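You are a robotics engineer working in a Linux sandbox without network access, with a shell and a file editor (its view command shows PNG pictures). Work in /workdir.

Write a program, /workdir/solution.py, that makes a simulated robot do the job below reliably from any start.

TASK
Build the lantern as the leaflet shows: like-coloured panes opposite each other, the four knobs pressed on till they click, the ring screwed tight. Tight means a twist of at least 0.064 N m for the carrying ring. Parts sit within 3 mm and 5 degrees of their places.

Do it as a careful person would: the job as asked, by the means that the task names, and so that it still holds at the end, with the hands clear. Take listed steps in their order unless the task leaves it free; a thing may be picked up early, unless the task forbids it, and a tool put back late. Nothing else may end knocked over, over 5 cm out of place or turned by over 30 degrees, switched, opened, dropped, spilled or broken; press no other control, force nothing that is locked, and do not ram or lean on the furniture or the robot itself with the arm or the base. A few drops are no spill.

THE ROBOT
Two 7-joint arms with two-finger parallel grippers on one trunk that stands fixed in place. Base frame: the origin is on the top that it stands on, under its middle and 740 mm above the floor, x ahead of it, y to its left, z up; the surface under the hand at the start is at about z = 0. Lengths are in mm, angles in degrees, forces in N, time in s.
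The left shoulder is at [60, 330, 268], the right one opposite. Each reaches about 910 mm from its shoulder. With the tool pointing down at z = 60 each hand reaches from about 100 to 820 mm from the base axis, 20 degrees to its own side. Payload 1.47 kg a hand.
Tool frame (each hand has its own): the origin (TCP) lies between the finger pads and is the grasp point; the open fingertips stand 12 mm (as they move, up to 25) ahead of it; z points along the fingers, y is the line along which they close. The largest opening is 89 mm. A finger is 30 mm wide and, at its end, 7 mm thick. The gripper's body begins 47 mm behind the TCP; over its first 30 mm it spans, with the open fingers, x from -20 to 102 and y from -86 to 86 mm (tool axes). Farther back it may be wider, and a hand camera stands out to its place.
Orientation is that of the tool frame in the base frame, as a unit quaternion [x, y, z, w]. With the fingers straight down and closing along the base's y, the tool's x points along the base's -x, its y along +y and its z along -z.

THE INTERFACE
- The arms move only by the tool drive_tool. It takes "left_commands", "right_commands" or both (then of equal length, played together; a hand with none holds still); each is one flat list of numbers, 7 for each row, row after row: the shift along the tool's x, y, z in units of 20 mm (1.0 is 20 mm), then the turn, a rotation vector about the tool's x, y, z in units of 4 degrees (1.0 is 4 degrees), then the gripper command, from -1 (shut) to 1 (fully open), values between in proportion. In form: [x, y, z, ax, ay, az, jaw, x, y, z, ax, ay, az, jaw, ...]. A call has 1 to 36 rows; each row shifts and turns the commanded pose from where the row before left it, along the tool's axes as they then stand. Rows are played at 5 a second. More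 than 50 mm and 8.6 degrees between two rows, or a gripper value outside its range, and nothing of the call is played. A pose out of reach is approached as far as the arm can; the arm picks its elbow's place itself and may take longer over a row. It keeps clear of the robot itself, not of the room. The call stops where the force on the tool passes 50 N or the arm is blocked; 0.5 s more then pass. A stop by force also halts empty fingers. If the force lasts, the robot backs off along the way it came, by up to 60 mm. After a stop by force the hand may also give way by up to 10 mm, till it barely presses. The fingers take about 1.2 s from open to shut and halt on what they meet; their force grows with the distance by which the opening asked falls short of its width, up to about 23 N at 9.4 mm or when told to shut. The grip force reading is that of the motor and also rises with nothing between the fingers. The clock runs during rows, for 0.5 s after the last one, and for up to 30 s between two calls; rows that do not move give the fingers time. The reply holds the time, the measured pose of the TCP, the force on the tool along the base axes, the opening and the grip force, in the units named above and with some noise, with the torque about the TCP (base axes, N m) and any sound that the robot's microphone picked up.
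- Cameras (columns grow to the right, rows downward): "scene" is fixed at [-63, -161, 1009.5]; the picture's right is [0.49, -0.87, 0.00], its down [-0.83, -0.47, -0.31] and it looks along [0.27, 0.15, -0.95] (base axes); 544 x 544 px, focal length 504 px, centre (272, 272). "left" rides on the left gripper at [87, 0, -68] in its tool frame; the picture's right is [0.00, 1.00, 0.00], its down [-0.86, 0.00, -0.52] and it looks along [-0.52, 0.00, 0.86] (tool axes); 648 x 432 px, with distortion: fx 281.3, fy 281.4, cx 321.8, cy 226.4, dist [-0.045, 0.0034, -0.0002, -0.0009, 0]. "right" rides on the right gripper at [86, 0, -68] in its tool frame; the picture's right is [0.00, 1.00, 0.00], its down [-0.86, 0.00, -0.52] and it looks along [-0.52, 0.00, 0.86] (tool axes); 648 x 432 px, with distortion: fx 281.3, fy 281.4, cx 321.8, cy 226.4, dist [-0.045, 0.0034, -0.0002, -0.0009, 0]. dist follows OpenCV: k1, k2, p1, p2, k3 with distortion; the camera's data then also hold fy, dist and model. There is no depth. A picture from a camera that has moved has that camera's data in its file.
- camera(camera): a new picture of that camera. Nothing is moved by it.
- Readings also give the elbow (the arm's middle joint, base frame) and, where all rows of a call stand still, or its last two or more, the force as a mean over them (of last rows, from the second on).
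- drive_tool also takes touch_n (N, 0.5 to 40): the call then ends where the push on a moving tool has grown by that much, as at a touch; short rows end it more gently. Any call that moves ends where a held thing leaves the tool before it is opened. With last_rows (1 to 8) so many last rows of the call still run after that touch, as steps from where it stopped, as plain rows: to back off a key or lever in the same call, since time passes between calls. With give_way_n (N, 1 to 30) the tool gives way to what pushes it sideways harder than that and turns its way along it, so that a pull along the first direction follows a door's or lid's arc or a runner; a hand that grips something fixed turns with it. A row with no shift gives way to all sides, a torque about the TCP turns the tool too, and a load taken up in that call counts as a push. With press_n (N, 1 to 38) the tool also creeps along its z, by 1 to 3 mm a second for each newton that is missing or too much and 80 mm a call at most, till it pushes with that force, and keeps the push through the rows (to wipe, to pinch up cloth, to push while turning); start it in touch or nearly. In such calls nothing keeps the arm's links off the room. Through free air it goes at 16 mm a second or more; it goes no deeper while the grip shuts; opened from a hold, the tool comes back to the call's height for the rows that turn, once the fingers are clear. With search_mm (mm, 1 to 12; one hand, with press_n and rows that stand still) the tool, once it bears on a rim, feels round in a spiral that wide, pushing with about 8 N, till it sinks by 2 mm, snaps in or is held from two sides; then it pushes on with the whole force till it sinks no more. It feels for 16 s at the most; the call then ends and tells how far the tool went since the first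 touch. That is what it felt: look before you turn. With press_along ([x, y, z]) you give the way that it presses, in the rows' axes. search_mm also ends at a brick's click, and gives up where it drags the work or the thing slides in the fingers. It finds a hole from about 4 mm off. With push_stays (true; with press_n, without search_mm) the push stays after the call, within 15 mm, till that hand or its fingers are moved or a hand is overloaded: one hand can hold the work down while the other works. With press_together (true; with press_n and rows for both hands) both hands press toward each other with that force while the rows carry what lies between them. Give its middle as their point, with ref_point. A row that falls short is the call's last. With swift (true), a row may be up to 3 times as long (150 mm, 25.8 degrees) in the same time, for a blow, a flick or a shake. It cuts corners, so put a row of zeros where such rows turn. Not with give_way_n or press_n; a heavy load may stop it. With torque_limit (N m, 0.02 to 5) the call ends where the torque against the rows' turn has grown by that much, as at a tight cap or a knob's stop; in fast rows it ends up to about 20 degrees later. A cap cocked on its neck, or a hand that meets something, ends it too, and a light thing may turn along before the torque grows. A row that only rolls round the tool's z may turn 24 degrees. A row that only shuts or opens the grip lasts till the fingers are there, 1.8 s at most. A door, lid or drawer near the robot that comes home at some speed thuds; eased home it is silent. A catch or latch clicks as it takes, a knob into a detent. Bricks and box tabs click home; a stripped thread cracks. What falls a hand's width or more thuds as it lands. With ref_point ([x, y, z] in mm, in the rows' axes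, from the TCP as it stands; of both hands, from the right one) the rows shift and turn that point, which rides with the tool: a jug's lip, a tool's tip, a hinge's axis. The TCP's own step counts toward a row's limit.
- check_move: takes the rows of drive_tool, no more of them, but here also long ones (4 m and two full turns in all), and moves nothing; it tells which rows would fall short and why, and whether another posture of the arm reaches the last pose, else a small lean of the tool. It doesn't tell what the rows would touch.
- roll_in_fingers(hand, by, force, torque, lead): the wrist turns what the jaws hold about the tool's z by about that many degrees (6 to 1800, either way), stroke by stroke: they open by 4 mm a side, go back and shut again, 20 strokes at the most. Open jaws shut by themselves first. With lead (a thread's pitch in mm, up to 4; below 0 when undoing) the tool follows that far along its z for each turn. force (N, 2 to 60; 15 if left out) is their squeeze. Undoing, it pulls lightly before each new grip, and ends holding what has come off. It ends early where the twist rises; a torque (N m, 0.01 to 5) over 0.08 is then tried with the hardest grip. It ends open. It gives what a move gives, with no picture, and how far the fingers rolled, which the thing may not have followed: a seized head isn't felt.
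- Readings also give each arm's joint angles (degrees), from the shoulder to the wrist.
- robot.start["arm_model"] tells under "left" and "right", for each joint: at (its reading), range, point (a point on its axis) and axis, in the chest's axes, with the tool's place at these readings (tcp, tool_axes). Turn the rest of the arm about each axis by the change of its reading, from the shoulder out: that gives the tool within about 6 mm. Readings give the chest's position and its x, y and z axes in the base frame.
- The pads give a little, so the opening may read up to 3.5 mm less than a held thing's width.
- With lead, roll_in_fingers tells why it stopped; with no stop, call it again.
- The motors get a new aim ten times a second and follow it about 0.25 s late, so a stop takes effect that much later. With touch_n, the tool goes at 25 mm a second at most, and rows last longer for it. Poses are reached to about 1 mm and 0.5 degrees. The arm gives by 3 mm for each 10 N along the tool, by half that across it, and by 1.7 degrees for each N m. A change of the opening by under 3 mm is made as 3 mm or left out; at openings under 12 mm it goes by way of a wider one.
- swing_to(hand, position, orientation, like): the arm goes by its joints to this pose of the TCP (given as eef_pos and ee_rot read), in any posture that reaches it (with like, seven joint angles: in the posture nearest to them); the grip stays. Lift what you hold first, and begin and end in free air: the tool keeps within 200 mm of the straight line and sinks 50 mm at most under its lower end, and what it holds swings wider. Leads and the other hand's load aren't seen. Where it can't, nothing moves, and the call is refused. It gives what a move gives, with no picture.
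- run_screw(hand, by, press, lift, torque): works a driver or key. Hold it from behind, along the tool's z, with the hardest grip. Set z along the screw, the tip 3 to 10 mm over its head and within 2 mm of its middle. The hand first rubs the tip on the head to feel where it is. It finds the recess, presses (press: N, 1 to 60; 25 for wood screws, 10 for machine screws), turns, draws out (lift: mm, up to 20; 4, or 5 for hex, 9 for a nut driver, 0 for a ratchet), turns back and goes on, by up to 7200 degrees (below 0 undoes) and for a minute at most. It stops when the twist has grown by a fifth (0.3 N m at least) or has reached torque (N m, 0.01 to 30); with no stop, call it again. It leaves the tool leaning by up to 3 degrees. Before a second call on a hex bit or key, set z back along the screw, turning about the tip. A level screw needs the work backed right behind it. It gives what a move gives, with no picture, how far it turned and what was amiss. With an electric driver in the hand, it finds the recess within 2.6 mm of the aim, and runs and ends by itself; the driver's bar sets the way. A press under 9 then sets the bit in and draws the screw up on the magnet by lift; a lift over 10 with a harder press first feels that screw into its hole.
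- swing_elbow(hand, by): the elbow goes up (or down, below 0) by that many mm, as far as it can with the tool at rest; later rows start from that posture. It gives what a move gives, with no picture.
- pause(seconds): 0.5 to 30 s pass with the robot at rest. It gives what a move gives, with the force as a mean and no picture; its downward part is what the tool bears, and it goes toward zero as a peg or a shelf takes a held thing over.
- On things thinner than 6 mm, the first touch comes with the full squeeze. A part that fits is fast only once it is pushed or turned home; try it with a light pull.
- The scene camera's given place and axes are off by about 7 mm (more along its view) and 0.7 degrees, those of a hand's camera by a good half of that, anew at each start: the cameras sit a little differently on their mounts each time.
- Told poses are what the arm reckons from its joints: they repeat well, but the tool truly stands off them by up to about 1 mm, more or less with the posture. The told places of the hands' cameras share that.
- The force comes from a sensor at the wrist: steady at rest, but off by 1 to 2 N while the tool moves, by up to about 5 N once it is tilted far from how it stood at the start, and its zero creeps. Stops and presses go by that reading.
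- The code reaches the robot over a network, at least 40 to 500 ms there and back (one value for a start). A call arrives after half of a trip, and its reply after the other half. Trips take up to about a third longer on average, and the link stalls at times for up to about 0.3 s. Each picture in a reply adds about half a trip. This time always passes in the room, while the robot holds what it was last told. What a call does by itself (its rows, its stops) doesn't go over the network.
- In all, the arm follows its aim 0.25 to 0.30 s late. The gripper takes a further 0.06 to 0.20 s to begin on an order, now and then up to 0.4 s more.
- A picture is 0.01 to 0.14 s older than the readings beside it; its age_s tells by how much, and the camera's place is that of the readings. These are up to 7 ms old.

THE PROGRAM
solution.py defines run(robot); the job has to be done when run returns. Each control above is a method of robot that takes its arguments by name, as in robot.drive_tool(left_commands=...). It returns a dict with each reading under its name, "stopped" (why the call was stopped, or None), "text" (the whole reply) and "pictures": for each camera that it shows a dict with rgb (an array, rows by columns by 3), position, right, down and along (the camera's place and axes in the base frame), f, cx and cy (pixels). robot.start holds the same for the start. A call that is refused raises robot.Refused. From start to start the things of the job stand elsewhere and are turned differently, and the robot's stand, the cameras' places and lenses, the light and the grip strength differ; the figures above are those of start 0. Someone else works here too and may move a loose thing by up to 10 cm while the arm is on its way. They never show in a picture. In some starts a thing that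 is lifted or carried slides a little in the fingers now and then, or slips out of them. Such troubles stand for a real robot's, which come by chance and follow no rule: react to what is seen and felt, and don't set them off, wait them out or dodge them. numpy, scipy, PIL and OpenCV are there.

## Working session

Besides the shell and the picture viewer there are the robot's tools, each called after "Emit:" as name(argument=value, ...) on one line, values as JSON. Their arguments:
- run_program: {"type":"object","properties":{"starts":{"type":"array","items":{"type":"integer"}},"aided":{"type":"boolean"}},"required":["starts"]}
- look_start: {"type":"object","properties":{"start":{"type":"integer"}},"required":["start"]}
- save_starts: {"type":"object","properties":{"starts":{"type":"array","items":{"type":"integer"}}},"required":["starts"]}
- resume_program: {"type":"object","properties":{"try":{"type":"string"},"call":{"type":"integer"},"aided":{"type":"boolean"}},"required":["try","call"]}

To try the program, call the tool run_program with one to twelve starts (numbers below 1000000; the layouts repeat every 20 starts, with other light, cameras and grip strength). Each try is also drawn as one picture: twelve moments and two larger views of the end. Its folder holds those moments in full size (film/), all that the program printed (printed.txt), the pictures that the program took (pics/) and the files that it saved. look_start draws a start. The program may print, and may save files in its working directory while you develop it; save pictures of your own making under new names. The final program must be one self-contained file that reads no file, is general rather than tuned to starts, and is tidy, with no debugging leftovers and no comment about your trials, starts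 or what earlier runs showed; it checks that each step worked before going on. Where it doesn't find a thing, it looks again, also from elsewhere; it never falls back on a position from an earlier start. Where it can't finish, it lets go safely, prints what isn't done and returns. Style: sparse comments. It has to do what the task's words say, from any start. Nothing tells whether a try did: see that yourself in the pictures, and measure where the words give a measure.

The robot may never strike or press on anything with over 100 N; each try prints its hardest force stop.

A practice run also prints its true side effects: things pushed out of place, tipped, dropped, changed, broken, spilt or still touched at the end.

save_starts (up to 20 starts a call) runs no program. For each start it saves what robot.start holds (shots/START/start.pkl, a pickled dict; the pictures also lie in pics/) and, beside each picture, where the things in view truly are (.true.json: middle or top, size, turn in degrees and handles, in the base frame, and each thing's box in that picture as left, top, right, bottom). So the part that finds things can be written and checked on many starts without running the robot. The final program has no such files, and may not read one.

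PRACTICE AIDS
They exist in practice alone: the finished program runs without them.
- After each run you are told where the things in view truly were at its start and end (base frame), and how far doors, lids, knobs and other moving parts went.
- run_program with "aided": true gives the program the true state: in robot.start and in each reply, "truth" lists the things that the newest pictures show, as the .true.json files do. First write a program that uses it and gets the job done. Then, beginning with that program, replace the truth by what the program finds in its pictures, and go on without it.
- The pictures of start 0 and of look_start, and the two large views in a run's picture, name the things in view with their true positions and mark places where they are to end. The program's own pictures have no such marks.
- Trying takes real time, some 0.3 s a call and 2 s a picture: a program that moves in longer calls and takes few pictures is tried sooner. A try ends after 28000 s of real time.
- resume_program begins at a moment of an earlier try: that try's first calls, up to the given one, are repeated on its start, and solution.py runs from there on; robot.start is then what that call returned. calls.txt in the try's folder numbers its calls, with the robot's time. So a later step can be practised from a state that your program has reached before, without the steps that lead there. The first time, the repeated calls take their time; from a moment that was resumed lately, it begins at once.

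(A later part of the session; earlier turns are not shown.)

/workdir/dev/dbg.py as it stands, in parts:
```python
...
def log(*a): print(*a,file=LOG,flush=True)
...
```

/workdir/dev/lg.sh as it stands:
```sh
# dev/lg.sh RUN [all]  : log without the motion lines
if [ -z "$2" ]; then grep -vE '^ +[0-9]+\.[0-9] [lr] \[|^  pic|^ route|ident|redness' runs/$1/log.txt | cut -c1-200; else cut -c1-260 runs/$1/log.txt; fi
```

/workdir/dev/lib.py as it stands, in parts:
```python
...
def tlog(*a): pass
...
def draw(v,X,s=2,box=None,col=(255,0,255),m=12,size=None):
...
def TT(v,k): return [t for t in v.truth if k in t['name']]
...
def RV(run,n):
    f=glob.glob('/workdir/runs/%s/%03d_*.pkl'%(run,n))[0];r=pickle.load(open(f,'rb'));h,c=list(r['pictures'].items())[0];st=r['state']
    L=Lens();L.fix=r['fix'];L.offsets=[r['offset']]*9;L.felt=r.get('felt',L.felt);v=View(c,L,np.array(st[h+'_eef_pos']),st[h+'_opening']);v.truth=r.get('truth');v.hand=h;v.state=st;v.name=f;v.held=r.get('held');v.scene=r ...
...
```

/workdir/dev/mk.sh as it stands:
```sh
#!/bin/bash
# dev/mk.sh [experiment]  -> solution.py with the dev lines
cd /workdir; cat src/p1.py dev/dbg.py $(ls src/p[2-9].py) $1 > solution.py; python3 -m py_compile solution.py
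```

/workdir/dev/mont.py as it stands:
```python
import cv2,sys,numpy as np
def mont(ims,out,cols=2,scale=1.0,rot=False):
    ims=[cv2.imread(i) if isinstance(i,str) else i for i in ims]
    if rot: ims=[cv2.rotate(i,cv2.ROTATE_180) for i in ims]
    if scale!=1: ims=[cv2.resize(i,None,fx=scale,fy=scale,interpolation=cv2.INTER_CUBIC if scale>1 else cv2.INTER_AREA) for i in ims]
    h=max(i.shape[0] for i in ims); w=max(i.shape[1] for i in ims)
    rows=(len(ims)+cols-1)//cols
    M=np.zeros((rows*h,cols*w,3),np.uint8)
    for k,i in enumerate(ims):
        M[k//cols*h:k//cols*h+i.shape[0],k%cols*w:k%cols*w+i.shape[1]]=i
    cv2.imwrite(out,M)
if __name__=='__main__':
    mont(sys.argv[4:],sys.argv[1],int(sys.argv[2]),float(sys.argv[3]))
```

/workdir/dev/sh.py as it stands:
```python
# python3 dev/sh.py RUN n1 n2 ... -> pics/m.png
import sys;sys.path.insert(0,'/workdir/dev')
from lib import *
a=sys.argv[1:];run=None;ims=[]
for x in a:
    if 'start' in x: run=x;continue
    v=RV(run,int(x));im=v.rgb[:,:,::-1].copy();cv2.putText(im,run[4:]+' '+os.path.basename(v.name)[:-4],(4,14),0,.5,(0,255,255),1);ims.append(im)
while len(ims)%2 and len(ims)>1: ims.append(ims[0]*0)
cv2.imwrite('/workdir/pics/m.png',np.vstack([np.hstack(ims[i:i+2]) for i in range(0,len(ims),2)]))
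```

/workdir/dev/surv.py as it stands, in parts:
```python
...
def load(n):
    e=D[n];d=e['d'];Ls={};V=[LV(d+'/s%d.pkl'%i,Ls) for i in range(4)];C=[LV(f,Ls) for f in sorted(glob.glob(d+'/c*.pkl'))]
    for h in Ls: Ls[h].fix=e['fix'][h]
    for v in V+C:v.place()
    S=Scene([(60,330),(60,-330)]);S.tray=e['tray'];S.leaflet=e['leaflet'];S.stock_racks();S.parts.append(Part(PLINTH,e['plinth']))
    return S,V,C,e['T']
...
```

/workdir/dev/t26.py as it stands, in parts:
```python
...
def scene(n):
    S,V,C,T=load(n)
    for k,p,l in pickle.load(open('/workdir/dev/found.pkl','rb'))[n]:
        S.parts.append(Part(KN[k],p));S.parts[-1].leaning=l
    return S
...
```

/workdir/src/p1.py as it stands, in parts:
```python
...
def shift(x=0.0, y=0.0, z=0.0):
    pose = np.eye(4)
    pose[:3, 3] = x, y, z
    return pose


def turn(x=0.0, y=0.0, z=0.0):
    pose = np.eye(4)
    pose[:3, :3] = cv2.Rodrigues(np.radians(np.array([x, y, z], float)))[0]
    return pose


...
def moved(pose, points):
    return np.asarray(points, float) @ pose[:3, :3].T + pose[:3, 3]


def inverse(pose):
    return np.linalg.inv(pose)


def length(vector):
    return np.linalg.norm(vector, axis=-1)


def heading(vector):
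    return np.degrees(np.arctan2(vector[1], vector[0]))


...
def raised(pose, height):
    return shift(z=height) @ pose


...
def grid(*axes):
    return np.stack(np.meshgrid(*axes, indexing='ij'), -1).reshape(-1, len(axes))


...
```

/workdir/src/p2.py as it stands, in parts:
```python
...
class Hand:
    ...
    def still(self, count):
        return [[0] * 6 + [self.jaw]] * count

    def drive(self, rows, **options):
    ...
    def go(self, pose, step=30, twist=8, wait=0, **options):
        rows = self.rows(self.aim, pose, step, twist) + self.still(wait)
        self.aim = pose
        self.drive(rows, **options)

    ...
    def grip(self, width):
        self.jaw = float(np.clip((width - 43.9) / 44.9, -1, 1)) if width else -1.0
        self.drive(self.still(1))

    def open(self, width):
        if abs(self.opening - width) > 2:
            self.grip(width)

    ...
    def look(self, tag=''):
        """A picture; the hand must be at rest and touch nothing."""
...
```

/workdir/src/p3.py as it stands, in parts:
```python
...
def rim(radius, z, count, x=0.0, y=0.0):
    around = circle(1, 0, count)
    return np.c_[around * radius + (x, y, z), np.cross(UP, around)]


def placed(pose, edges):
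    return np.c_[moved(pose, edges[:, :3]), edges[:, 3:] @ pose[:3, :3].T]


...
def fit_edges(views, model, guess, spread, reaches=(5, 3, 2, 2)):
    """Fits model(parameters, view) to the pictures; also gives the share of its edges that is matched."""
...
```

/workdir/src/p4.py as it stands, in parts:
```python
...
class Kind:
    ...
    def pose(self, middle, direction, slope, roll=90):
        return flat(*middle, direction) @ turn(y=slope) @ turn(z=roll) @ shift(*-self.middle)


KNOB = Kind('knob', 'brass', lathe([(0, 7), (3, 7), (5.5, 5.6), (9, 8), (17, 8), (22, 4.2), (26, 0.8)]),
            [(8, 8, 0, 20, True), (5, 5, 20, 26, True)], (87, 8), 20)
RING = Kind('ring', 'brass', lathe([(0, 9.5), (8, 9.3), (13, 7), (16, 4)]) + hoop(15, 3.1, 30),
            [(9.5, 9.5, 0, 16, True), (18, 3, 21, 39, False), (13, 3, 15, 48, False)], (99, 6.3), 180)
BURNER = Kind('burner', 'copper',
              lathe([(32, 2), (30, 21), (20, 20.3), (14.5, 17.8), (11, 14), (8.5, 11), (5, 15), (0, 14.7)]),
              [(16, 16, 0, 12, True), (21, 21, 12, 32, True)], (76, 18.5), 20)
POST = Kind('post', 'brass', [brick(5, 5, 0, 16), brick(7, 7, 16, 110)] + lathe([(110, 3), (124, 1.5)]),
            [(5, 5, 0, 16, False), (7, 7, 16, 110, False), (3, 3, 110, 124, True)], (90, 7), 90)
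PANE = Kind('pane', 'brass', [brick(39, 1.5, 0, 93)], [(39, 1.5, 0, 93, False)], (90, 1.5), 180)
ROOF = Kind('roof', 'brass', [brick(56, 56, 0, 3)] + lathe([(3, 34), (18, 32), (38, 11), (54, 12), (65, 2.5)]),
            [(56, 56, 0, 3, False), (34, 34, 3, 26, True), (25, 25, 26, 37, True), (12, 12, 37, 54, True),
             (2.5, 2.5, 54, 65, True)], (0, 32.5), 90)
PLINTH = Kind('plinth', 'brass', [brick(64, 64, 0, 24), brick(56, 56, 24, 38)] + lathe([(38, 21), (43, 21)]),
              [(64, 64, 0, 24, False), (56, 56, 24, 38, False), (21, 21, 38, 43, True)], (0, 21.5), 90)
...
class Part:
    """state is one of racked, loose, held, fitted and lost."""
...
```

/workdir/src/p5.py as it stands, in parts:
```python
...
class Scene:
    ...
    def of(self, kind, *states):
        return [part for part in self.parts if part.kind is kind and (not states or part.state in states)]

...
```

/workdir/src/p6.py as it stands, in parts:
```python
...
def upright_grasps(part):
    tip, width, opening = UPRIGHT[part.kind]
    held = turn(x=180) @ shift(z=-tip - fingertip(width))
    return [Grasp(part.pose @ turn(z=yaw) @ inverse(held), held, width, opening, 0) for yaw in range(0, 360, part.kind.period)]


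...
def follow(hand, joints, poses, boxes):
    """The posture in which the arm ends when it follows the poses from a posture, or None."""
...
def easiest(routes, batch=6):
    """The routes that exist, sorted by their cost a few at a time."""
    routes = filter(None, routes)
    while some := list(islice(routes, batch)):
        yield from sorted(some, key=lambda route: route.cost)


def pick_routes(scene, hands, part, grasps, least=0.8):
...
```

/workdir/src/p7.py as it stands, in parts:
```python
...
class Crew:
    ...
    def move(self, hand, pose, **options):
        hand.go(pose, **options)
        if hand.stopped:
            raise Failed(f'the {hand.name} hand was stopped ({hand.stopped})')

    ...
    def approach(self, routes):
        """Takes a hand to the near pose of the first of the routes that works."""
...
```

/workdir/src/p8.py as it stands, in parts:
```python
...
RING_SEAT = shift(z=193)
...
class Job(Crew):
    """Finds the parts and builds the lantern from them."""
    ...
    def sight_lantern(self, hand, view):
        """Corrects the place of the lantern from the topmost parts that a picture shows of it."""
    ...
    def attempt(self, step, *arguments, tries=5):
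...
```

```bash
cd /workdir; cat > dev/res.py <<'E'

import glob
def restore(robot,run,n):
    J=Job(robot);K={k.name:k for k in (KNOB,RING,BURNER,POST,PANE,ROOF,PLINTH)};S=J.scene
    for f in sorted(glob.glob('/workdir/runs/%s/*.pkl'%run))[:n]:
        r=pickle.load(open(f,'rb'));h=J.hands[list(r['pictures'])[0]=='right'];h.lens.fix=r['fix'];h.lens.offsets=[r['offset']]*9;h.lens.felt=r['felt']
    S.tray,S.leaflet=r['scene']['tray'],r['scene']['leaflet']
    for k,p,s,l,red in r['scene']['parts']:
        S.parts.append(Part(K[k],p,state=s));S.parts[-1].leaning=l;S.parts[-1].red=red
        if s=='held': h.part,h.held=S.parts[-1],r['held']
    J.plinth=S.of(PLINTH)[0];J.site=J.plinth.pose
    for h in J.hands:
        h.parked=abs(h.pose[1,3])>530
        if h.pose[2,3]<250: h.way_out=[raised(h.pose,20),raised(h.pose,300-h.pose[2,3])]
    return J
E
cat > dev/e9.py <<'E'
def run(robot):
    J=restore(robot,'014_start47',124)
    J.attempt(J.mount,RING,RING_SEAT,tries=1)
    ring,=J.scene.of(RING)
    def turns(route):
        poses = [route.top @ turn(z=angle) for angle in range(0, 200, 24)]
        return follow(route.hand, route.joints, poses, []) is not None
    route = J.approach(filter(turns, easiest(pick_routes(J.scene, J.hands, ring, upright_grasps(ring)))))
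    hand = route.hand
    hand.open(46)
    view = hand.look('ring')
    J.sight_lantern(hand, view)
    tlog(view, ring)
    log(hand.reply['text'])
E
cat dev/res.py dev/e9.py > dev/x.py; bash dev/mk.sh dev/x.py
```

```text
(no output)
```

Emit:
resume_program(try="014_start47", call=599, aided=true)

```text
start 47: the program ran to its end; ended at 1119 s after 43 calls; force stops 0; side effects: none; picture: runs/015_start47/film.png
truly, at the start (base frame, mm): lantern plinth middle [241.0, 86.0, 34.0], turned 36.0 degrees; copper oil burner middle [488.0, 229.0, 19.0], turned 50.0 degrees; grooved post middle [415.0, 405.0, 78.0], turned -91.0 degrees; red jali pane middle [373.0, -77.0, 63.0], turned -1.0 degrees; grooved post middle [414.0, 355.0, 78.0], turned -91.0 degrees; green jali pane middle [371.0, -177.0, 63.0], turned -1.0 degrees; grooved post middle [413.0, 305.0, 78.0], turned -91.0 degrees; red jali pane middle [372.0, -127.0, 63.0], turned -1.0 degrees; grooved post middle [411.0, 255.0, 78.0], turned -91.0 degrees; green jali pane middle [370.0, -227.0, 63.0], turned -1.0 degrees; domed lantern roof middle [293.0, 338.0, 53.0], turned -91.0 degrees; acorn knob middle [268.0, -127.0, 20.0], turned -157.0 degrees; acorn knob middle [408.0, -265.0, 20.0], turned -141.0 degrees; acorn knob middle [193.0, -186.0, 8.0], turned 111.0 degrees; acorn knob middle [476.0, -226.0, 8.0], turned -12.0 degrees; carrying ring middle [400.0, 188.0, 18.0], turned 17.0 degrees
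truly, at the end (base frame, mm): lantern plinth middle [295.0, 28.0, 34.0], turned -2.0 degrees; grooved post middle [251.0, -14.0, 96.0], turned 178.0 degrees; red jali pane middle [295.0, -16.0, 97.0], turned -2.0 degrees; grooved post middle [253.0, 72.0, 96.0], turned 178.0 degrees; grooved post middle [337.0, -16.0, 96.0], turned -91.0 degrees; green jali pane middle [252.0, 29.0, 97.0], turned 89.0 degrees; domed lantern roof middle [295.0, 27.0, 178.0], turned 178.0 degrees; acorn knob middle [340.0, 70.0, 161.0], turned 32.0 degrees; acorn knob middle [408.0, -265.0, 20.0], turned -141.0 degrees; acorn knob middle [193.0, -186.0, 8.0], turned 111.0 degrees; acorn knob middle [476.0, -226.0, 8.0], turned -12.0 degrees; carrying ring middle [295.0, 27.0, 230.0], turned -47.0 degrees; lantern set board middle [337.0, 87.0, 16.0], turned -91.0 degrees; jali lantern leaflet middle [608.0, 32.0, 133.0], turned -92.0 degrees
```

```bash
cd /workdir; bash dev/lg.sh 015_start47 1 | cut -c1-180; tail -2 runs/015_start47/calls.txt; python3 dev/sh.py 015_start47 4 5 6 7
```

```text
STEP mount ring [  0.   0. 193.]
 route left cost 0.5 (405.0 192.6 99.8 | yaw -135.0 tilt 172.0 dir -135) [  18.  -17.   -0.  128.    7.   73. -120.]
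  1049.2 l [347.9  78.5 209.8] e [-0.3  0.1  0.3] F [-0.2 -0.4 -0.2] Tz -0.02 op 0.0 
  1050.7 l [347.7  78.5 300.5] e [-0.5  0.1  0.5] F [-0.3 -0.5 -0.3] Tz -0.02 op 0.0 
  1052.9 l [404.6 192.7 263.7] e [-0.4  0.1  0.2] F [-0.4 -1.1 -0.1] Tz 0.01 op 0.0 {'swing': [18.0, -17.0, -0.0, 128.0, 7.0, 73.0, -120.0]}
  1055.6 l [404.7 192.3 263.2] e [-0.3 -0.3 -0.3] F [-0.3 -0.8  0.1] Tz 0.01 op 88.8 
  1057.9 l [405.1 192.7 100.1] e [0.1 0.1 0.3] F [ 0.1 -0.5  0.1] Tz 0.01 op 88.8 
  pic 001_view
 route left cost 1.3 (394.6 192.6 99.8 | yaw -45.0 tilt 172.0 dir -45) [ 21. -28.  -0. 140.   4.  61. -26.]
  1062.6 l [394.8 192.5  99.9] e [ 0.2 -0.1  0.1] F [-0.1 -0.9  0. ] Tz 0.03 op 88.8 
  pic 002_view
  ident ring [399.9 188.2  18.3] 4 tilt 99.0 dir -73) lean False 760/762 fill 0.97 con 1.67
  loose ring at [399.9 188.2  18.3] tilt 99 dir -73 TRUE d [-0.1  0.2  0.3] tilt 99 yaw 17.0
 route left cost 0.4 (401.7 182.6 37.4 | yaw -72.6 tilt 180.0 dir 107) [ 23. -20.  -0. 129.  -0.  71. -49.]
  1068.8 l [401.8 182.6  87.5] e [0.1 0.  0.1] F [-0.1 -0.6 -0.1] Tz 0.02 op 88.8 
  1070.5 l [401.7 182.8  87.5] e [-0.   0.2  0.1] F [-0.2 -0.7  0. ] Tz 0.02 op 48.5 
  pic 003_grab_ring
  sight ring (393.1 211.1 22.1 | yaw 16.5 tilt 99.0 dir -73) fill 0.98 con 1.71
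  loose ring at [399.8 188.3  18.3] tilt 99 dir -73 TRUE d [-0.2  0.3  0.3] tilt 99 yaw 17.0
  1072.6 l [401.  182.1  87.4] e [-0.5 -0.6  0. ] F [-0.2 -0.7 -0.1] Tz 0.02 op 48.5 
  1073.9 l [401.3 182.3  69.5] e [-0.2 -0.4 -0.4] F [-0.3 -0.6  0.2] Tz 0.02 op 48.5 
  1076.6 l [401.3 182.6  37.4] e [-0.2 -0.1  0. ] F [-0.1 -0.8  0.1] Tz 0.02 op 48.5 {'touch_n': 5}
  1078.3 l [401.2 182.6  37.5] e [-0.3 -0.1  0.1] F [ 0.  -0.4  0.4] Tz 0.02 op 34.0 
  1079.5 l [401.2 182.6  37.5] e [-0.3 -0.1  0.1] F [ 0.  -0.7  0.4] Tz 0.03 op 34.0 
  1081.2 l [401.1 181.9  57.4] e [-0.4 -0.8  0. ] F [ 0.1 -0.7 -0.6] Tz 0.02 op 34.0 
  1082.7 l [401.3 182.5  87.8] e [-0.2 -0.2  0.4] F [-0.1 -0.9 -0.5] Tz 0.02 op 34.0 
  pic 004_held_ring
  load ring [-1.  -0.1  0.9] [-0.7 -0.  -0. ] q 0.95
  held ring at [399.4 189.   67.5] tilt 98 dir -73 TRUE d [-0.6  1.  -0.5] tilt 99 yaw 16.0
 route left cost 1.5 (309.8 41.5 233.0 | yaw 43.3 tilt 81.7 dir -137) [  10.   13.    1.  124.   68.  120. -140.]
  1087.1 l [402.2 182.9 275.5] e [0.5 0.3 0.2] F [ 0.  -0.9 -0.5] Tz 0.02 op 34.0 
  1090.5 l [310.2  41.3 323.2] e [ 0.4 -0.2 -0.1] F [-0.2 -1.  -1. ] Tz -0.04 op 34.0 {'swing': [10.0, 13.0, 1.0, 124.0, 68.0, 120.0, -140.0]}
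  1092.5 l [309.4  41.  267.1] e [-0.4 -0.5  0.1] F [-0.2 -0.4 -0.8] Tz -0.01 op 34.0 
  pic 005_over_ring
  held ring at [294.9  27.7 263.3] tilt 0 dir 54 TRUE d [-1.1 -0.3 -0.7] tilt 1 yaw -47.0
  lantern [-0.6 -0.3  0. ] 0.2 matched 0.91
  1094.3 l [309.1  40.9 266.6] e [-0.1 -0.3 -0.4] F [-0.4 -0.5 -0.9] Tz -0.01 op 34.0 
  1096.0 l [308.8  41.1 246.8] e [-0.4 -0.1 -0.2] F [ 0.  -0.6 -0.9] Tz -0.05 op 34.0 {'touch_n': 4}
  1098.2 l [309.4  41.  238.2] e [ 0.2 -0.2  0.2] F [-0.2 -0.3 -0.8] Tz 0.01 op 34.0 {'touch_n': 4}
  1099.9 l [309.5  41.4 232.5] e [0.3 0.2 3.5] F [-0.7 -0.3 -0.2] Tz 0.02 op 34.0 {'touch_n': 6} stopped in row 3 (left hand): touch
  short by -0.5
  1101.4 l [309.5  41.4 232.4] e [ 0.   0.  -0.1] F [-0.3 -0.6 -0.5] Tz -0.01 op 48.5 
  1103.1 l [308.4  40.2 257.5] e [-0.9 -1.1  0. ] F [-0.3 -0.3 -0.6] Tz 0.01 op 48.5 
  1104.4 l [308.4  40.3 267.1] e [-0.8 -0.9  0.1] F [-0.3 -0.9 -0.5] Tz -0.04 op 48.5 
  pic 006_done_ring
  fitted ring at [294.4  27.  229.1] tilt 0 dir -139 TRUE d [-0.6  0.  -0.9] tilt 0 yaw -47.0
 route right cost 2.3 (294.4 27.0 252.7 | yaw 133.5 tilt 180.0 dir -135) [ 57. -10.  -0. 109.   0.  81. -77.]
  1107.2 l [310.4  41.5 323.2] e [ 0.6  0.  -0.1] F [-0.1 -0.7 -0.3] Tz -0.04 op 48.5 
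  1110.0 l [249.5 540.4 400.1] e [-0.5  0.4  0.1] F [ 0.  -0.6  0.1] Tz 0.01 op 48.5 {'swing': [-17.0, -38.0, -19.0, 120.0, -11.0, 97.0, -153.0]}
  1112.7 r [293.1  28.1 340.6] e [-1.3  1.1 -0.2] F [ 0.2 -0.3  0. ] Tz -0.02 op 58.5 {'swing': [57.0, -10.0, -0.0, 109.0, 0.0, 81.0, -77.0]}
  1114.8 r [294.1  27.1 340.7] e [-0.3  0.1 -0.1] F [ 0.2 -0.3  0. ] Tz -0.01 op 26.5 
  1116.3 r [294.1  27.2 302.8] e [-0.3  0.2  0.1] F [ 0.2 -0.2  0.2] Tz -0.01 op 26.5 
  1118.0 r [294.1  27.3 303. ] e [-0.3  0.3  0.3] F [ 0.2 -0.3  0. ] Tz -0.01 op 46.5 
  pic 007_ring
  lantern [-0.2  1.5  1.1] 0.1 matched 0.77
  fitted ring at [294.2  28.5 229.1] tilt 0 dir -139 TRUE d [-0.8  1.5 -0.9] tilt 0 yaw -47.0
time: 1118.0
left_eef_pos: [249.9, 540.0, 399.9]
left_ee_rot: [-0.502, 0.865, -0.001, -0.001]
left_wrist_force: [-0.2, -0.7, -0.1]
left_mean force: [-0.05, -0.65, -0.03]
left_ft_torque: [0.11, -0.01, 0.01]
left_opening: 48.5
left_finger_force: 0.0
left_joint angles: [-15.4, -38.5, -19.5, 119.4, -12.1, 97.5, -152.3]
left_elbow: [-83.0, 308.9, 528.0]
right_eef_pos: [294.1, 27.3, 303.0]
right_ee_rot: [0.395, 0.919, 0.0, 0.0]
right_wrist_force: [0.2, -0.3, 0.0]
right_mean force: [0.11, -0.18, 0.08]
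right_ft_torque: [0.05, 0.05, -0.01]
right_opening: 46.5
right_finger_force: 0.1
right_joint angles: [54.7, -10.2, 1.9, 115.5, 0.3, 74.6, -77.0]
right_elbow: [58.9, -328.9, 566.1]
right joints allow a turn about the tool's z of: [250.0, -100.0]
chest position: [-0.2, 0.1, 268.1]
chest axes: [[1.0, 0.0, 0.0], [0.0, 1.0, 0.0], [0.0, 0.0, 1.0]]
641 1118.0 s drive_tool
642 1118.5 s camera
```

View /workdir/pics/m.png

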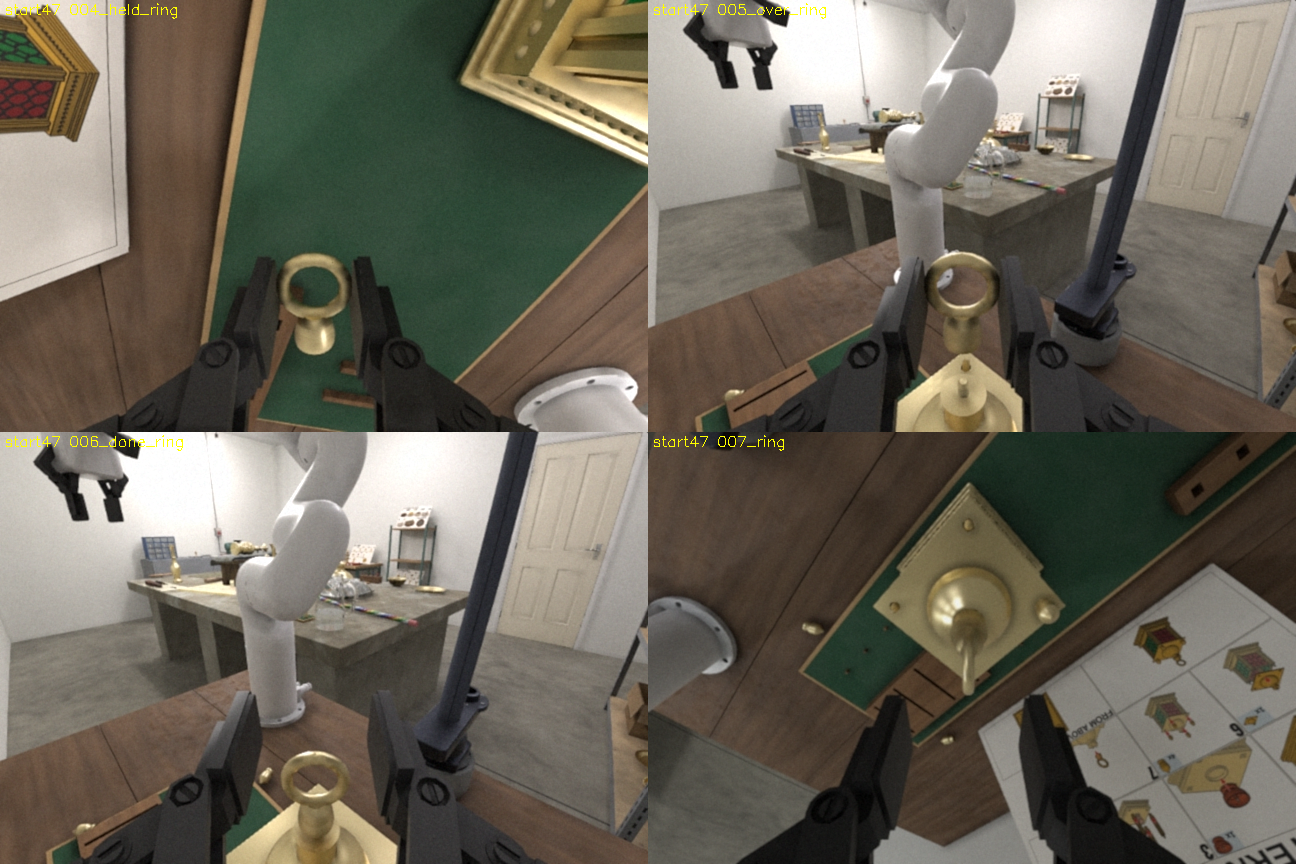

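```bash
cd /workdir; cat >> dev/e9.py <<'E'
    goal = shift(*(ring.pose - route.goal @ route.grasp.held)[:3, 3]) @ route.goal
    J.move(hand, raised(goal, 50))
    J.move(hand, goal, step=5, touch_n=4)
    def tr():
        v=hand.look('stroke');t=[t for t in v.truth if 'carrying' in t['name'] or 'plinth' in t['name']];log([(x['centre'],x['yaw'],x['tilt']) for x in t])
    for stroke in range(24):
        hand.grip(0)
        hand.drive(hand.still(2))
        hand.go(hand.aim @ shift(z=0.4) @ turn(z=180), twist=10, torque_limit=0.05)
        stopped = hand.stopped
        hand.drive(hand.still(3))
        if stopped: break
        hand.grip(46)
        tr()
        hand.go(hand.aim @ turn(z=-90), twist=22)
        hand.go(hand.aim @ turn(z=-90), twist=22)
    log(hand.reply['text'])
    for k in range(30):
        hand.go(hand.aim @ turn(z=2), twist=2, wait=2)
        log('yaw',heading(hand.pose[:3,0]),hand.torque.tolist())
        if k%5==0: tr()
        if abs(hand.torque[2])>0.9: break
    hand.grip(46);tr()
E
cat dev/res.py dev/e9.py > dev/x.py; bash dev/mk.sh dev/x.py
```

```text
(no output)
```

Emit:
resume_program(try="014_start47", call=599, aided=true)

```text
start 47: the program ran to its end; ended at 1376 s after 175 calls; force stops 0; side effects: none; picture: runs/016_start47/film.png
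truly, at the start (base frame, mm): lantern plinth middle [241.0, 86.0, 34.0], turned 36.0 degrees; copper oil burner middle [488.0, 229.0, 19.0], turned 50.0 degrees; grooved post middle [415.0, 405.0, 78.0], turned -91.0 degrees; red jali pane middle [373.0, -77.0, 63.0], turned -1.0 degrees; grooved post middle [414.0, 355.0, 78.0], turned -91.0 degrees; green jali pane middle [371.0, -177.0, 63.0], turned -1.0 degrees; grooved post middle [413.0, 305.0, 78.0], turned -91.0 degrees; red jali pane middle [372.0, -127.0, 63.0], turned -1.0 degrees; grooved post middle [411.0, 255.0, 78.0], turned -91.0 degrees; green jali pane middle [370.0, -227.0, 63.0], turned -1.0 degrees; domed lantern roof middle [293.0, 338.0, 53.0], turned -91.0 degrees; acorn knob middle [268.0, -127.0, 20.0], turned -157.0 degrees; acorn knob middle [408.0, -265.0, 20.0], turned -141.0 degrees; acorn knob middle [193.0, -186.0, 8.0], turned 111.0 degrees; acorn knob middle [476.0, -226.0, 8.0], turned -12.0 degrees; carrying ring middle [400.0, 188.0, 18.0], turned 17.0 degrees
truly, at the end (base frame, mm): lantern plinth middle [296.0, 28.0, 34.0], turned -3.0 degrees; grooved post middle [250.0, -13.0, 96.0], turned 177.0 degrees; red jali pane middle [293.0, -15.0, 97.0], turned -4.0 degrees; grooved post middle [255.0, 73.0, 96.0], turned 177.0 degrees; grooved post middle [336.0, -18.0, 96.0], turned -93.0 degrees; green jali pane middle [253.0, 31.0, 97.0], turned 86.0 degrees; domed lantern roof middle [296.0, 28.0, 178.0], turned 175.0 degrees; acorn knob middle [341.0, 68.0, 161.0], turned 30.0 degrees; acorn knob middle [408.0, -265.0, 20.0], turned -141.0 degrees; acorn knob middle [193.0, -186.0, 8.0], turned 111.0 degrees; carrying ring middle [296.0, 28.0, 224.0], turned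 -49.0 degrees; lantern set board middle [337.0, 87.0, 16.0], turned -91.0 degrees; jali lantern leaflet middle [608.0, 32.0, 133.0], turned -92.0 degrees
```

```bash
cd /workdir; bash dev/lg.sh 016_start47 1 | sed -n '/chest axes/,$p' | grep -v '  pic' | cut -c1-150 | awk '!/op 46/' | head -150
```

```text
chest axes: [[1.0, 0.0, 0.0], [0.0, 1.0, 0.0], [0.0, 0.0, 1.0]]
  1121.9 r [294.5  28.4 252.7] e [-0.  -0.1  0. ] F [ 0.2 -0.3  0. ] Tz -0.02 op 6.0 
  1123.2 r [294.5  28.4 252.7] e [-0.  -0.1  0. ] F [ 0.2 -0.2  0. ] Tz -0.02 op 6.0 
  1129.3 r [294.5  28.  252.6] e [-0.  -0.5  0.3] F [ 0.3 -0.3  0.2] Tz 0.01 op 6.0 {'torque_limit': 0.05}
  1130.8 r [294.7  28.2 252.7] e [ 0.2 -0.3  0.4] F [ 0.3 -0.3  0.1] Tz 0.0 op 6.0 
[([295.0, 28.0, 34.0], -2.0, 0), ([295.0, 28.0, 230.0], 133.0, 0)]
  1140.0 r [295.   28.6 252.7] e [0.  0.5 0.8] F [-0.3 -1.   0.1] Tz 0.0 op 6.0 
  1141.3 r [295.   28.6 252.7] e [0.  0.5 0.8] F [-0.2 -1.   0.1] Tz 0.0 op 6.0 
  1146.7 r [295.1  28.8 252.1] e [0.1 0.7 0.6] F [-0.2 -0.4  0.2] Tz 0.0 op 6.0 {'torque_limit': 0.05}
  1148.2 r [295.1  28.9 252.1] e [0.1 0.8 0.6] F [-0.3 -0.3  0.1] Tz 0.0 op 6.0 
[([295.0, 28.0, 34.0], -2.0, 0), ([296.0, 28.0, 229.0], -47.0, 0)]
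  1157.2 r [294.9  28.6 252.7] e [-0.3 -0.  -0. ] F [ 0.1 -0.3  0.2] Tz -0.03 op 6.0 
  1158.5 r [294.9  28.6 252.7] e [-0.3 -0.  -0. ] F [ 0.1 -0.3  0. ] Tz -0.02 op 6.0 
  1163.9 r [294.6  28.3 252.3] e [-0.6 -0.3 -0. ] F [ 0.1 -0.3  0. ] Tz -0.01 op 6.0 {'torque_limit': 0.05}
  1165.4 r [294.6  28.4 252.3] e [-0.6 -0.2 -0. ] F [ 0.1 -0.2  0. ] Tz -0.01 op 6.0 
[([295.0, 28.0, 34.0], -2.0, 0), ([295.0, 28.0, 229.0], 133.0, 0)]
  1174.4 r [294.5  28.5 252.7] e [-0.3 -0.2  0.4] F [ 0.1 -0.3  0.1] Tz 0.0 op 6.0 
  1175.7 r [294.5  28.5 252.7] e [-0.3 -0.2  0.4] F [ 0.  -0.5 -0.1] Tz 0.0 op 6.0 
  1181.0 r [294.5  28.2 252.2] e [-0.3 -0.5  0.3] F [0.3 0.1 0.2] Tz -0.01 op 6.0 {'torque_limit': 0.05}
  1182.6 r [294.5  28.2 252.2] e [-0.3 -0.5  0.3] F [ 0.2 -0.1  0.1] Tz 0.0 op 6.0 
[([295.0, 28.0, 34.0], -2.0, 0), ([295.0, 27.0, 228.0], -46.0, 0)]
  1191.5 r [294.6  28.3 252.6] e [-0.  -0.2  0.4] F [ 0.  -0.4  0.3] Tz -0.02 op 6.0 
  1192.8 r [294.7  28.3 252.6] e [ 0.1 -0.2  0.4] F [ 0.  -0.4  0.2] Tz -0.02 op 6.0 
  1198.5 r [294.4  28.  252.5] e [-0.2 -0.5  0.7] F [0.1 0.1 0. ] Tz 0.0 op 6.0 {'torque_limit': 0.05}
  1200.1 r [294.5  28.3 252.6] e [-0.1 -0.2  0.8] F [0.2 0.  0. ] Tz 0.0 op 6.0 
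[([295.0, 28.0, 34.0], -2.0, 0), ([295.0, 27.0, 228.0], 133.0, 0)]
  1209.1 r [295.   28.1 252.8] e [ 0.3 -0.6  0.5] F [-0.4 -0.6  0.2] Tz -0.01 op 6.0 
  1210.4 r [295.   28.1 252.8] e [ 0.3 -0.6  0.5] F [-0.4 -0.6  0.2] Tz -0.02 op 6.0 
  1216.2 r [294.4  28.1 252.3] e [-0.3 -0.6  0.4] F [0.  0.  0.2] Tz -0.01 op 6.0 {'torque_limit': 0.05}
  1217.7 r [294.5  28.1 252.3] e [-0.2 -0.6  0.4] F [-0.1  0.   0.1] Tz -0.01 op 6.0 
[([295.0, 28.0, 34.0], -2.0, 0), ([295.0, 27.0, 227.0], -47.0, 0)]
  1226.6 r [294.9  28.5 252.7] e [ 0.2 -0.3  0.3] F [-0.1 -0.3  0.2] Tz 0.0 op 6.0 
  1228.0 r [294.9  28.5 252.7] e [ 0.2 -0.3  0.3] F [-0.2 -0.3  0.2] Tz -0.01 op 6.0 
  1233.3 r [294.4  28.9 252.2] e [-0.3  0.1  0.2] F [ 0.  -0.4  0.4] Tz -0.01 op 6.0 {'torque_limit': 0.05}
  1234.8 r [294.4  28.9 252.2] e [-0.3  0.1  0.2] F [ 0.1 -0.6  0.4] Tz -0.01 op 6.0 
[([295.0, 28.0, 34.0], -2.0, 0), ([295.0, 28.0, 227.0], 134.0, 0)]
  1243.7 r [294.7  28.8 252.8] e [0.2 0.1 0.2] F [-0.4 -0.2  0.4] Tz -0.03 op 6.0 
  1245.1 r [294.7  28.8 252.8] e [0.2 0.1 0.2] F [-0.3 -0.2  0.4] Tz -0.02 op 6.0 
  1252.0 r [294.6  28.5 252.3] e [ 0.1 -0.2  0.1] F [0.2 0.  0.2] Tz -0.03 op 6.0 {'torque_limit': 0.05}
  1253.5 r [294.6  28.5 252.3] e [ 0.1 -0.2  0.1] F [ 0.1 -0.1  0.3] Tz -0.01 op 6.0 
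[([295.0, 28.0, 34.0], -2.0, 0), ([295.0, 28.0, 226.0], -47.0, 0)]
  1262.5 r [294.7  28.7 252.7] e [-0.1  0.   0.4] F [-0.1 -0.1  0.2] Tz -0.03 op 6.0 
  1263.8 r [294.7  28.7 252.7] e [-0.1  0.   0.4] F [-0.2 -0.2  0.2] Tz -0.03 op 6.0 
  1269.2 r [294.8  28.6 252.2] e [-0.  -0.1  0.3] F [ 0.  -0.3  0.3] Tz -0.01 op 6.0 {'torque_limit': 0.05}
  1270.7 r [294.6  28.5 252.2] e [-0.2 -0.2  0.3] F [ 0.5 -0.1  0.1] Tz -0.03 op 6.0 
[([295.0, 28.0, 34.0], -2.0, 0), ([295.0, 28.0, 226.0], 133.0, 0)]
  1279.1 r [294.6  28.9 252.8] e [-0.2  0.5 -0.2] F [-0.2 -0.2  0.1] Tz -0.02 op 6.0 
  1280.5 r [294.7  28.9 252.8] e [-0.1  0.5 -0.2] F [-0.3 -0.3  0.1] Tz -0.02 op 6.0 
  1285.4 r [295.   28.5 252.3] e [ 0.2  0.1 -0.3] F [-0.1 -0.8  0.2] Tz -0.03 op 6.0 {'torque_limit': 0.05}
  1287.0 r [295.   28.5 252.3] e [ 0.2  0.1 -0.3] F [ 0.  -0.8  0.2] Tz -0.02 op 6.0 
[([295.0, 28.0, 34.0], -2.0, 0), ([295.0, 28.0, 225.0], -47.0, 0)]
  1295.2 r [295.1  28.5 252.7] e [ 0.2  0.3 -0.1] F [-0.4 -0.3  0.2] Tz -0.02 op 6.0 
  1296.5 r [295.1  28.5 252.7] e [ 0.2  0.3 -0.1] F [-0.5 -0.3  0. ] Tz -0.02 op 6.0 
  1301.8 r [294.5  28.6 252.2] e [-0.4  0.4 -0.2] F [-0.3 -0.1  0. ] Tz -0.01 op 6.0 {'torque_limit': 0.05}
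  1303.4 r [294.5  28.6 252.2] e [-0.4  0.4 -0.2] F [-0.3 -0.1  0. ] Tz -0.02 op 6.0 
[([295.0, 28.0, 34.0], -2.0, 0), ([295.0, 27.0, 225.0], 134.0, 0)]
  1312.3 r [294.7  28.2 252.6] e [-0.3 -0.6  0.4] F [-0.1 -0.2  0.2] Tz -0.02 op 6.0 
  1313.8 r [294.7  28.2 252.6] e [-0.3 -0.6  0.4] F [-0.1 -0.1  0.1] Tz -0.02 op 6.0 
  1318.7 r [294.6  28.9 252.3] e [-0.4  0.1  0.5] F [ 0.  -0.3  0.2] Tz -0.08 op 6.0 {'torque_limit': 0.05} stopped in row 18 (right hand): the torque
  1320.2 r [294.6  28.7 252.3] e [ 0.  -0.2  0. ] F [0.2 0.2 0.2] Tz -0.09 op 6.0 
time: 1320.2
left_eef_pos: [250.1, 540.2, 400.0]
left_ee_rot: [-0.5, 0.866, 0.0, -0.001]
left_wrist_force: [-0.2, -0.7, 0.0]
left_mean force: [-0.18, -0.91, -0.02]
left_ft_torque: [0.12, -0.01, 0.01]
left_opening: 48.5
left_finger_force: 0.0
left_joint angles: [-15.2, -38.6, -19.7, 119.4, -12.1, 97.5, -152.4]
left_elbow: [-84.0, 309.1, 527.9]
right_eef_pos: [294.6, 28.7, 252.3]
right_ee_rot: [0.963, -0.27, -0.001, 0.0]
right_wrist_force: [0.2, 0.2, 0.2]
right_mean force: [0.14, 0.13, 0.16]
right_ft_torque: [0.05, 0.07, -0.09]
right_opening: 6.0
right_finger_force: 27.5
right_joint angles: [41.8, -8.9, 14.1, 122.3, 2.5, 66.4, 86.1]
right_elbow: [55.1, -317.0, 564.8]
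right joints allow a turn about the tool's z of: [90.0, -260.0]
chest position: [-0.2, 0.1, 268.1]
chest axes: [[1.0, 0.0, 0.0], [0.0, 1.0, 0.0], [0.0, 0.0, 1.0]]
  1321.8 r [294.5  28.6 252. ] e [-0.1 -0.3 -0.3] F [-0.2  0.   0.2] Tz 0.04 op 6.0 
yaw -32.99247963184716 [0.06, -0.02, 0.04]
[([295.0, 28.0, 34.0], -2.0, 0), ([295.0, 28.0, 224.0], -33.0, 0)]
  1324.1 r [294.6  28.7 252. ] e [0.1 0.1 0.4] F [-0.1 -0.1  0. ] Tz 0.04 op 6.0 
yaw -35.16622726977029 [0.03, 0.0, 0.04]
  1325.8 r [294.6  28.7 252. ] e [0.1 0.1 0.4] F [-0.1 -0.1  0.2] Tz 0.05 op 6.0 
yaw -36.97868714408392 [0.03, 0.0, 0.05]
  1327.4 r [294.6  28.7 252. ] e [0.1 0.1 0.4] F [-0.1 -0.2  0.2] Tz 0.06 op 6.0 
yaw -39.007182498814736 [0.05, -0.01, 0.06]
  1329.1 r [294.6  28.7 252. ] e [0.1 0.1 0.4] F [-0.2 -0.2  0.2] Tz 0.06 op 6.0 
yaw -40.857271786128365 [0.04, -0.02, 0.06]
  1330.8 r [294.6  28.8 252. ] e [0.1 0.2 0.4] F [-0.1 -0.2  0.1] Tz 0.09 op 6.0 
yaw -43.070768891288786 [0.04, 0.0, 0.09]
[([295.0, 28.0, 34.0], -2.0, 0), ([295.0, 28.0, 224.0], -43.0, 0)]
  1333.0 r [294.5  28.8 252. ] e [-0.2  0.  -0.1] F [-0.1 -0.3  0. ] Tz 0.08 op 6.0 
yaw -45.17804842840118 [0.05, 0.0, 0.08]
  1334.8 r [294.5  28.8 252. ] e [-0.2  0.  -0.1] F [-0.1 -0.2  0.2] Tz 0.09 op 6.0 
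yaw -46.924042337079506 [0.05, -0.01, 0.09]
  1336.5 r [294.5  28.9 252.2] e [-0.2  0.1  0.1] F [-0.4 -0.1  0.5] Tz 0.19 op 6.0 
yaw -48.92589699909125 [0.04, -0.02, 0.19]
  1338.0 r [294.4  28.9 252.2] e [-0.3  0.1  0.1] F [ 0.2 -0.5  0.1] Tz 0.68 op 6.5 
yaw -49.90230325150696 [0.0, -0.01, 0.68]
  1339.6 r [294.5  28.9 252.3] e [-0.2  0.1  0.2] F [ 0.1 -0.4  0.4] Tz 0.74 op 7.2 
yaw -51.95147443578075 [0.02, -0.03, 0.74]
[([295.0, 28.0, 34.0], -2.0, 0), ([295.0, 28.0, 224.0], -49.0, 0)]
  1341.7 r [294.5  28.9 252.3] e [-0.2 -0.1 -0. ] F [ 0.1 -0.7  0.5] Tz 0.76 op 8.0 
yaw -53.84729693731438 [0.04, -0.03, 0.76]
  1343.2 r [294.5  28.8 252.3] e [-0.2 -0.2 -0. ] F [-1.4  1.6  0.1] Tz 0.79 op 8.8 
yaw -55.693291715383964 [0.09, -0.01, 0.79]
  1345.0 r [294.6  28.7 252.3] e [-0.1 -0.3 -0. ] F [-0.1 -0.5  0.3] Tz 0.77 op 10.0 
yaw -57.74208422235696 [0.05, -0.01, 0.77]
  1346.5 r [294.5  28.9 252.3] e [-0.2 -0.1 -0. ] F [ 0.1 -0.4 -0.1] Tz 0.79 op 10.8 
yaw -59.7456420919917 [0.05, -0.02, 0.79]
  1348.2 r [294.4  29.  252.3] e [-0.3  0.  -0. ] F [ 0.  -0.4  0.3] Tz 0.79 op 11.5 
yaw -61.69180912704881 [0.05, -0.03, 0.79]
[([295.0, 28.0, 34.0], -2.0, 0), ([295.0, 28.0, 224.0], -50.0, 0)]
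  1350.7 r [294.6  28.8 252.3] e [-0.  -0.1 -0. ] F [ 0.  -0.4  0.3] Tz 0.79 op 12.8 
yaw -63.75568437037702 [0.04, 0.02, 0.79]
  1352.2 r [294.5  28.9 252.2] e [-0.1 -0.  -0.1] F [ 0.  -0.2  0.2] Tz 0.79 op 13.5 
yaw -65.75956381154388 [0.03, -0.03, 0.79]
  1353.7 r [294.4  29.  252.2] e [-0.2  0.1 -0.1] F [ 0.3 -0.4  0. ] Tz 0.8 op 14.5 
yaw -67.72988622708114 [0.04, 0.01, 0.8]
  1355.2 r [294.5  28.8 252.2] e [-0.1 -0.1 -0.1] F [ 0.1 -0.7  0.2] Tz 0.76 op 15.5 
yaw -69.89025128673629 [0.06, 0.01, 0.76]
  1357.0 r [294.6  28.8 252.1] e [-0.  -0.1 -0.2] F [-1.2  1.6  0.2] Tz 0.79 op 16.5 
yaw -71.76819046483367 [0.08, 0.01, 0.79]
[([295.0, 28.0, 34.0], -2.0, 0), ([295.0, 28.0, 224.0], -50.0, 0)]
  1359.2 r [294.5  28.9 252. ] e [-0.3  0.2 -0.1] F [ 0.1 -0.6  0.2] Tz 0.79 op 17.2 
yaw -73.73979529168803 [0.05, -0.02, 0.79]
  1360.7 r [294.5  29.  252. ] e [-0.3  0.3 -0.1] F [ 0.2 -0.4  0. ] Tz 0.76 op 18.0 
yaw -75.70978793532049 [0.05, -0.03, 0.76]
  1362.5 r [294.6  28.8 251.9] e [-0.2  0.1 -0.2] F [-0.2 -0.5 -0.1] Tz 0.76 op 19.2 
yaw -77.90989661882348 [0.08, -0.02, 0.76]
  1364.0 r [294.5  29.  251.8] e [-0.3  0.3 -0.3] F [ 0.1 -0.6  0.1] Tz 0.77 op 20.0 
yaw -79.86050898283979 [0.06, -0.02, 0.77]
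  1365.5 r [294.5  29.1 251.7] e [-0.3  0.4 -0.4] F [ 0.1 -0.4  0.2] Tz 0.76 op 20.5 
yaw -81.7248128317118 [0.06, -0.03, 0.76]
[([295.0, 28.0, 34.0], -2.0, 0), ([295.0, 28.0, 224.0], -50.0, 0)]
  1367.7 r [294.6  28.8 251.6] e [ 0.1 -0.  -0. ] F [-0.3 -0.7  0.2] Tz 0.72 op 21.5 
yaw -83.8381159238752 [0.07, -0.01, 0.72]
  1370.0 r [294.5  28.9 251.6] e [-0.   0.1 -0. ] F [ 0.1 -0.4  0.2] Tz 0.72 op 22.5 
yaw -85.86579356612947 [0.04, -0.03, 0.72]
  1371.7 r [294.8  28.4 251.7] e [ 0.3 -0.4  0.1] F [0.4 0.  0.3] Tz 0.7 op 22.8 
yaw -88.05521367419936 [0.04, -0.03, 0.7]
  1373.2 r [294.7  28.6 251.6] e [ 0.2 -0.2 -0. ] F [0.4 0.1 0.1] Tz 0.73 op 23.2 
yaw -89.83791901929587 [0.04, -0.02, 0.73]
[([296.0, 28.0, 34.0], -3.0, 0), ([296.0, 28.0, 224.0], -49.0, 0)]
```

```bash
cd /workdir
cat > dev/t34.py <<'E'
import sys;sys.path.insert(0,'/workdir/dev')
from lib import *
import glob
L=[]
for f in sorted(glob.glob('/workdir/runs/01[34]*/*_burner.pkl')):
    run=f.split('/')[-2];n=int(f.split('/')[-1][:3]);L.append((run,n,f.split('/')[-1][4:-4]))
print(len(L))
ims=[]
for run,n,tag in L:
    if tag in('grab_burner','held_burner') and run[-2:] in('42','49','47','54'):
        v=RV(run,n);t=TT(v,'burner')[0];c=np.array(t['centre'])
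        im=draw(v,c+grid((-26,26),(-26,26),(-5,5)),box='auto',size=320,m=0);cv2.putText(im,run[-2:]+tag,(2,12),0,.4,(0,255,255));ims.append(im)
mont(ims[:8],'/workdir/pics/m.png',4)
E
python3 dev/t34.py
```

```text
38
```

View /workdir/pics/m.png

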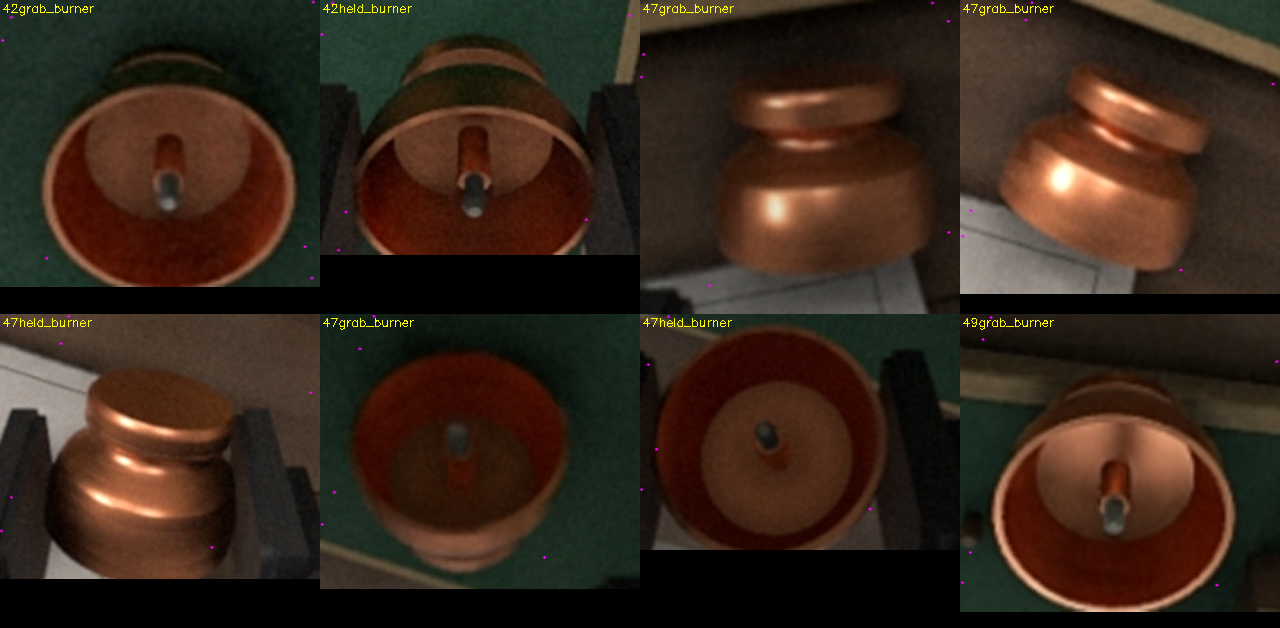

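```bash
cd /workdir; cat > dev/t35.py <<'E'
import sys;sys.path.insert(0,'/workdir/dev')
from lib import *
import glob
L=[(f.split('/')[-2],int(f.split('/')[-1][:3]),f.split('/')[-1][4:-4]) for f in sorted(glob.glob('/workdir/runs/01[34]*/*_burner.pkl'))]
def through(v,pose,e):
    o=moved(inverse(pose),v.origin);p=e[:,:3];q=p+(o-p)*((32-p[:,2:])/(o[2]-p[:,2:]));return e[length(q[:,:2])<18.5]
ims=[]
for run,n,tag in L:
    v=RV(run,n);t=TT(v,'burner')
    if not t: continue
    t=t[0]
    if tag in('grab_burner','done_burner') and t['tilt']==0:
        P=shift(*t['centre'])@shift(z=-16)
        fl=through(v,P,rim(15.5,15,60))
        def model(a,view):
            f=fl.copy();f[:,:2]*=a[4]/15.5;f[:,2]=a[5]
            return placed(P@shift(a[0],a[1]),np.vstack([rim(a[2],32,50),rim(a[3],32,50),f]))
        a,m=fit_edges([v],model,[0,0,21,19.5,15.5,15],[2,2,1,1,3,4],(4,2,2,1.5))
        print(run,tag,a,m);ims.append(draw(v,model(a,v),box='auto',size=320))
mont(ims[:8],'/workdir/pics/m.png',4)
E
python3 dev/t35.py
```

```text
013_start41 grab_burner [-0.12  1.01 20.83 20.82 14.82 17.  ] 0.9328358208955224
013_start41 done_burner [-1.24  0.22 19.37 19.35 14.76 17.05] 0.8740740740740741
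013_start46 grab_burner [ 0.32  0.26 20.92 20.9  14.95 16.81] 0.917910447761194
013_start46 done_burner [ 0.45  0.78 20.64 19.26 14.79 17.08] 0.6444444444444445
014_start42 grab_burner [-0.14  1.09 20.92 20.9  14.86 17.06] 0.8731343283582089
014_start42 done_burner [-0.46  0.67 20.07 20.   14.67 18.93] 0.5899280575539568
014_start47 done_burner [-0.86  0.64 19.29 19.28 14.89 16.93] 0.83125
014_start49 grab_burner [ 0.64 -0.27 20.91 19.35 14.82 17.18] 0.8872180451127819
014_start51 grab_burner [-0.79  1.1  20.84 20.83 14.75 17.26] 0.8796992481203008
014_start51 done_burner [ 0.12  0.86 20.7  19.34 14.8  17.18] 0.7299270072992701
014_start54 grab_burner [-1.37  0.04 20.76 20.74 15.04 16.2 ] 0.7985074626865671
```

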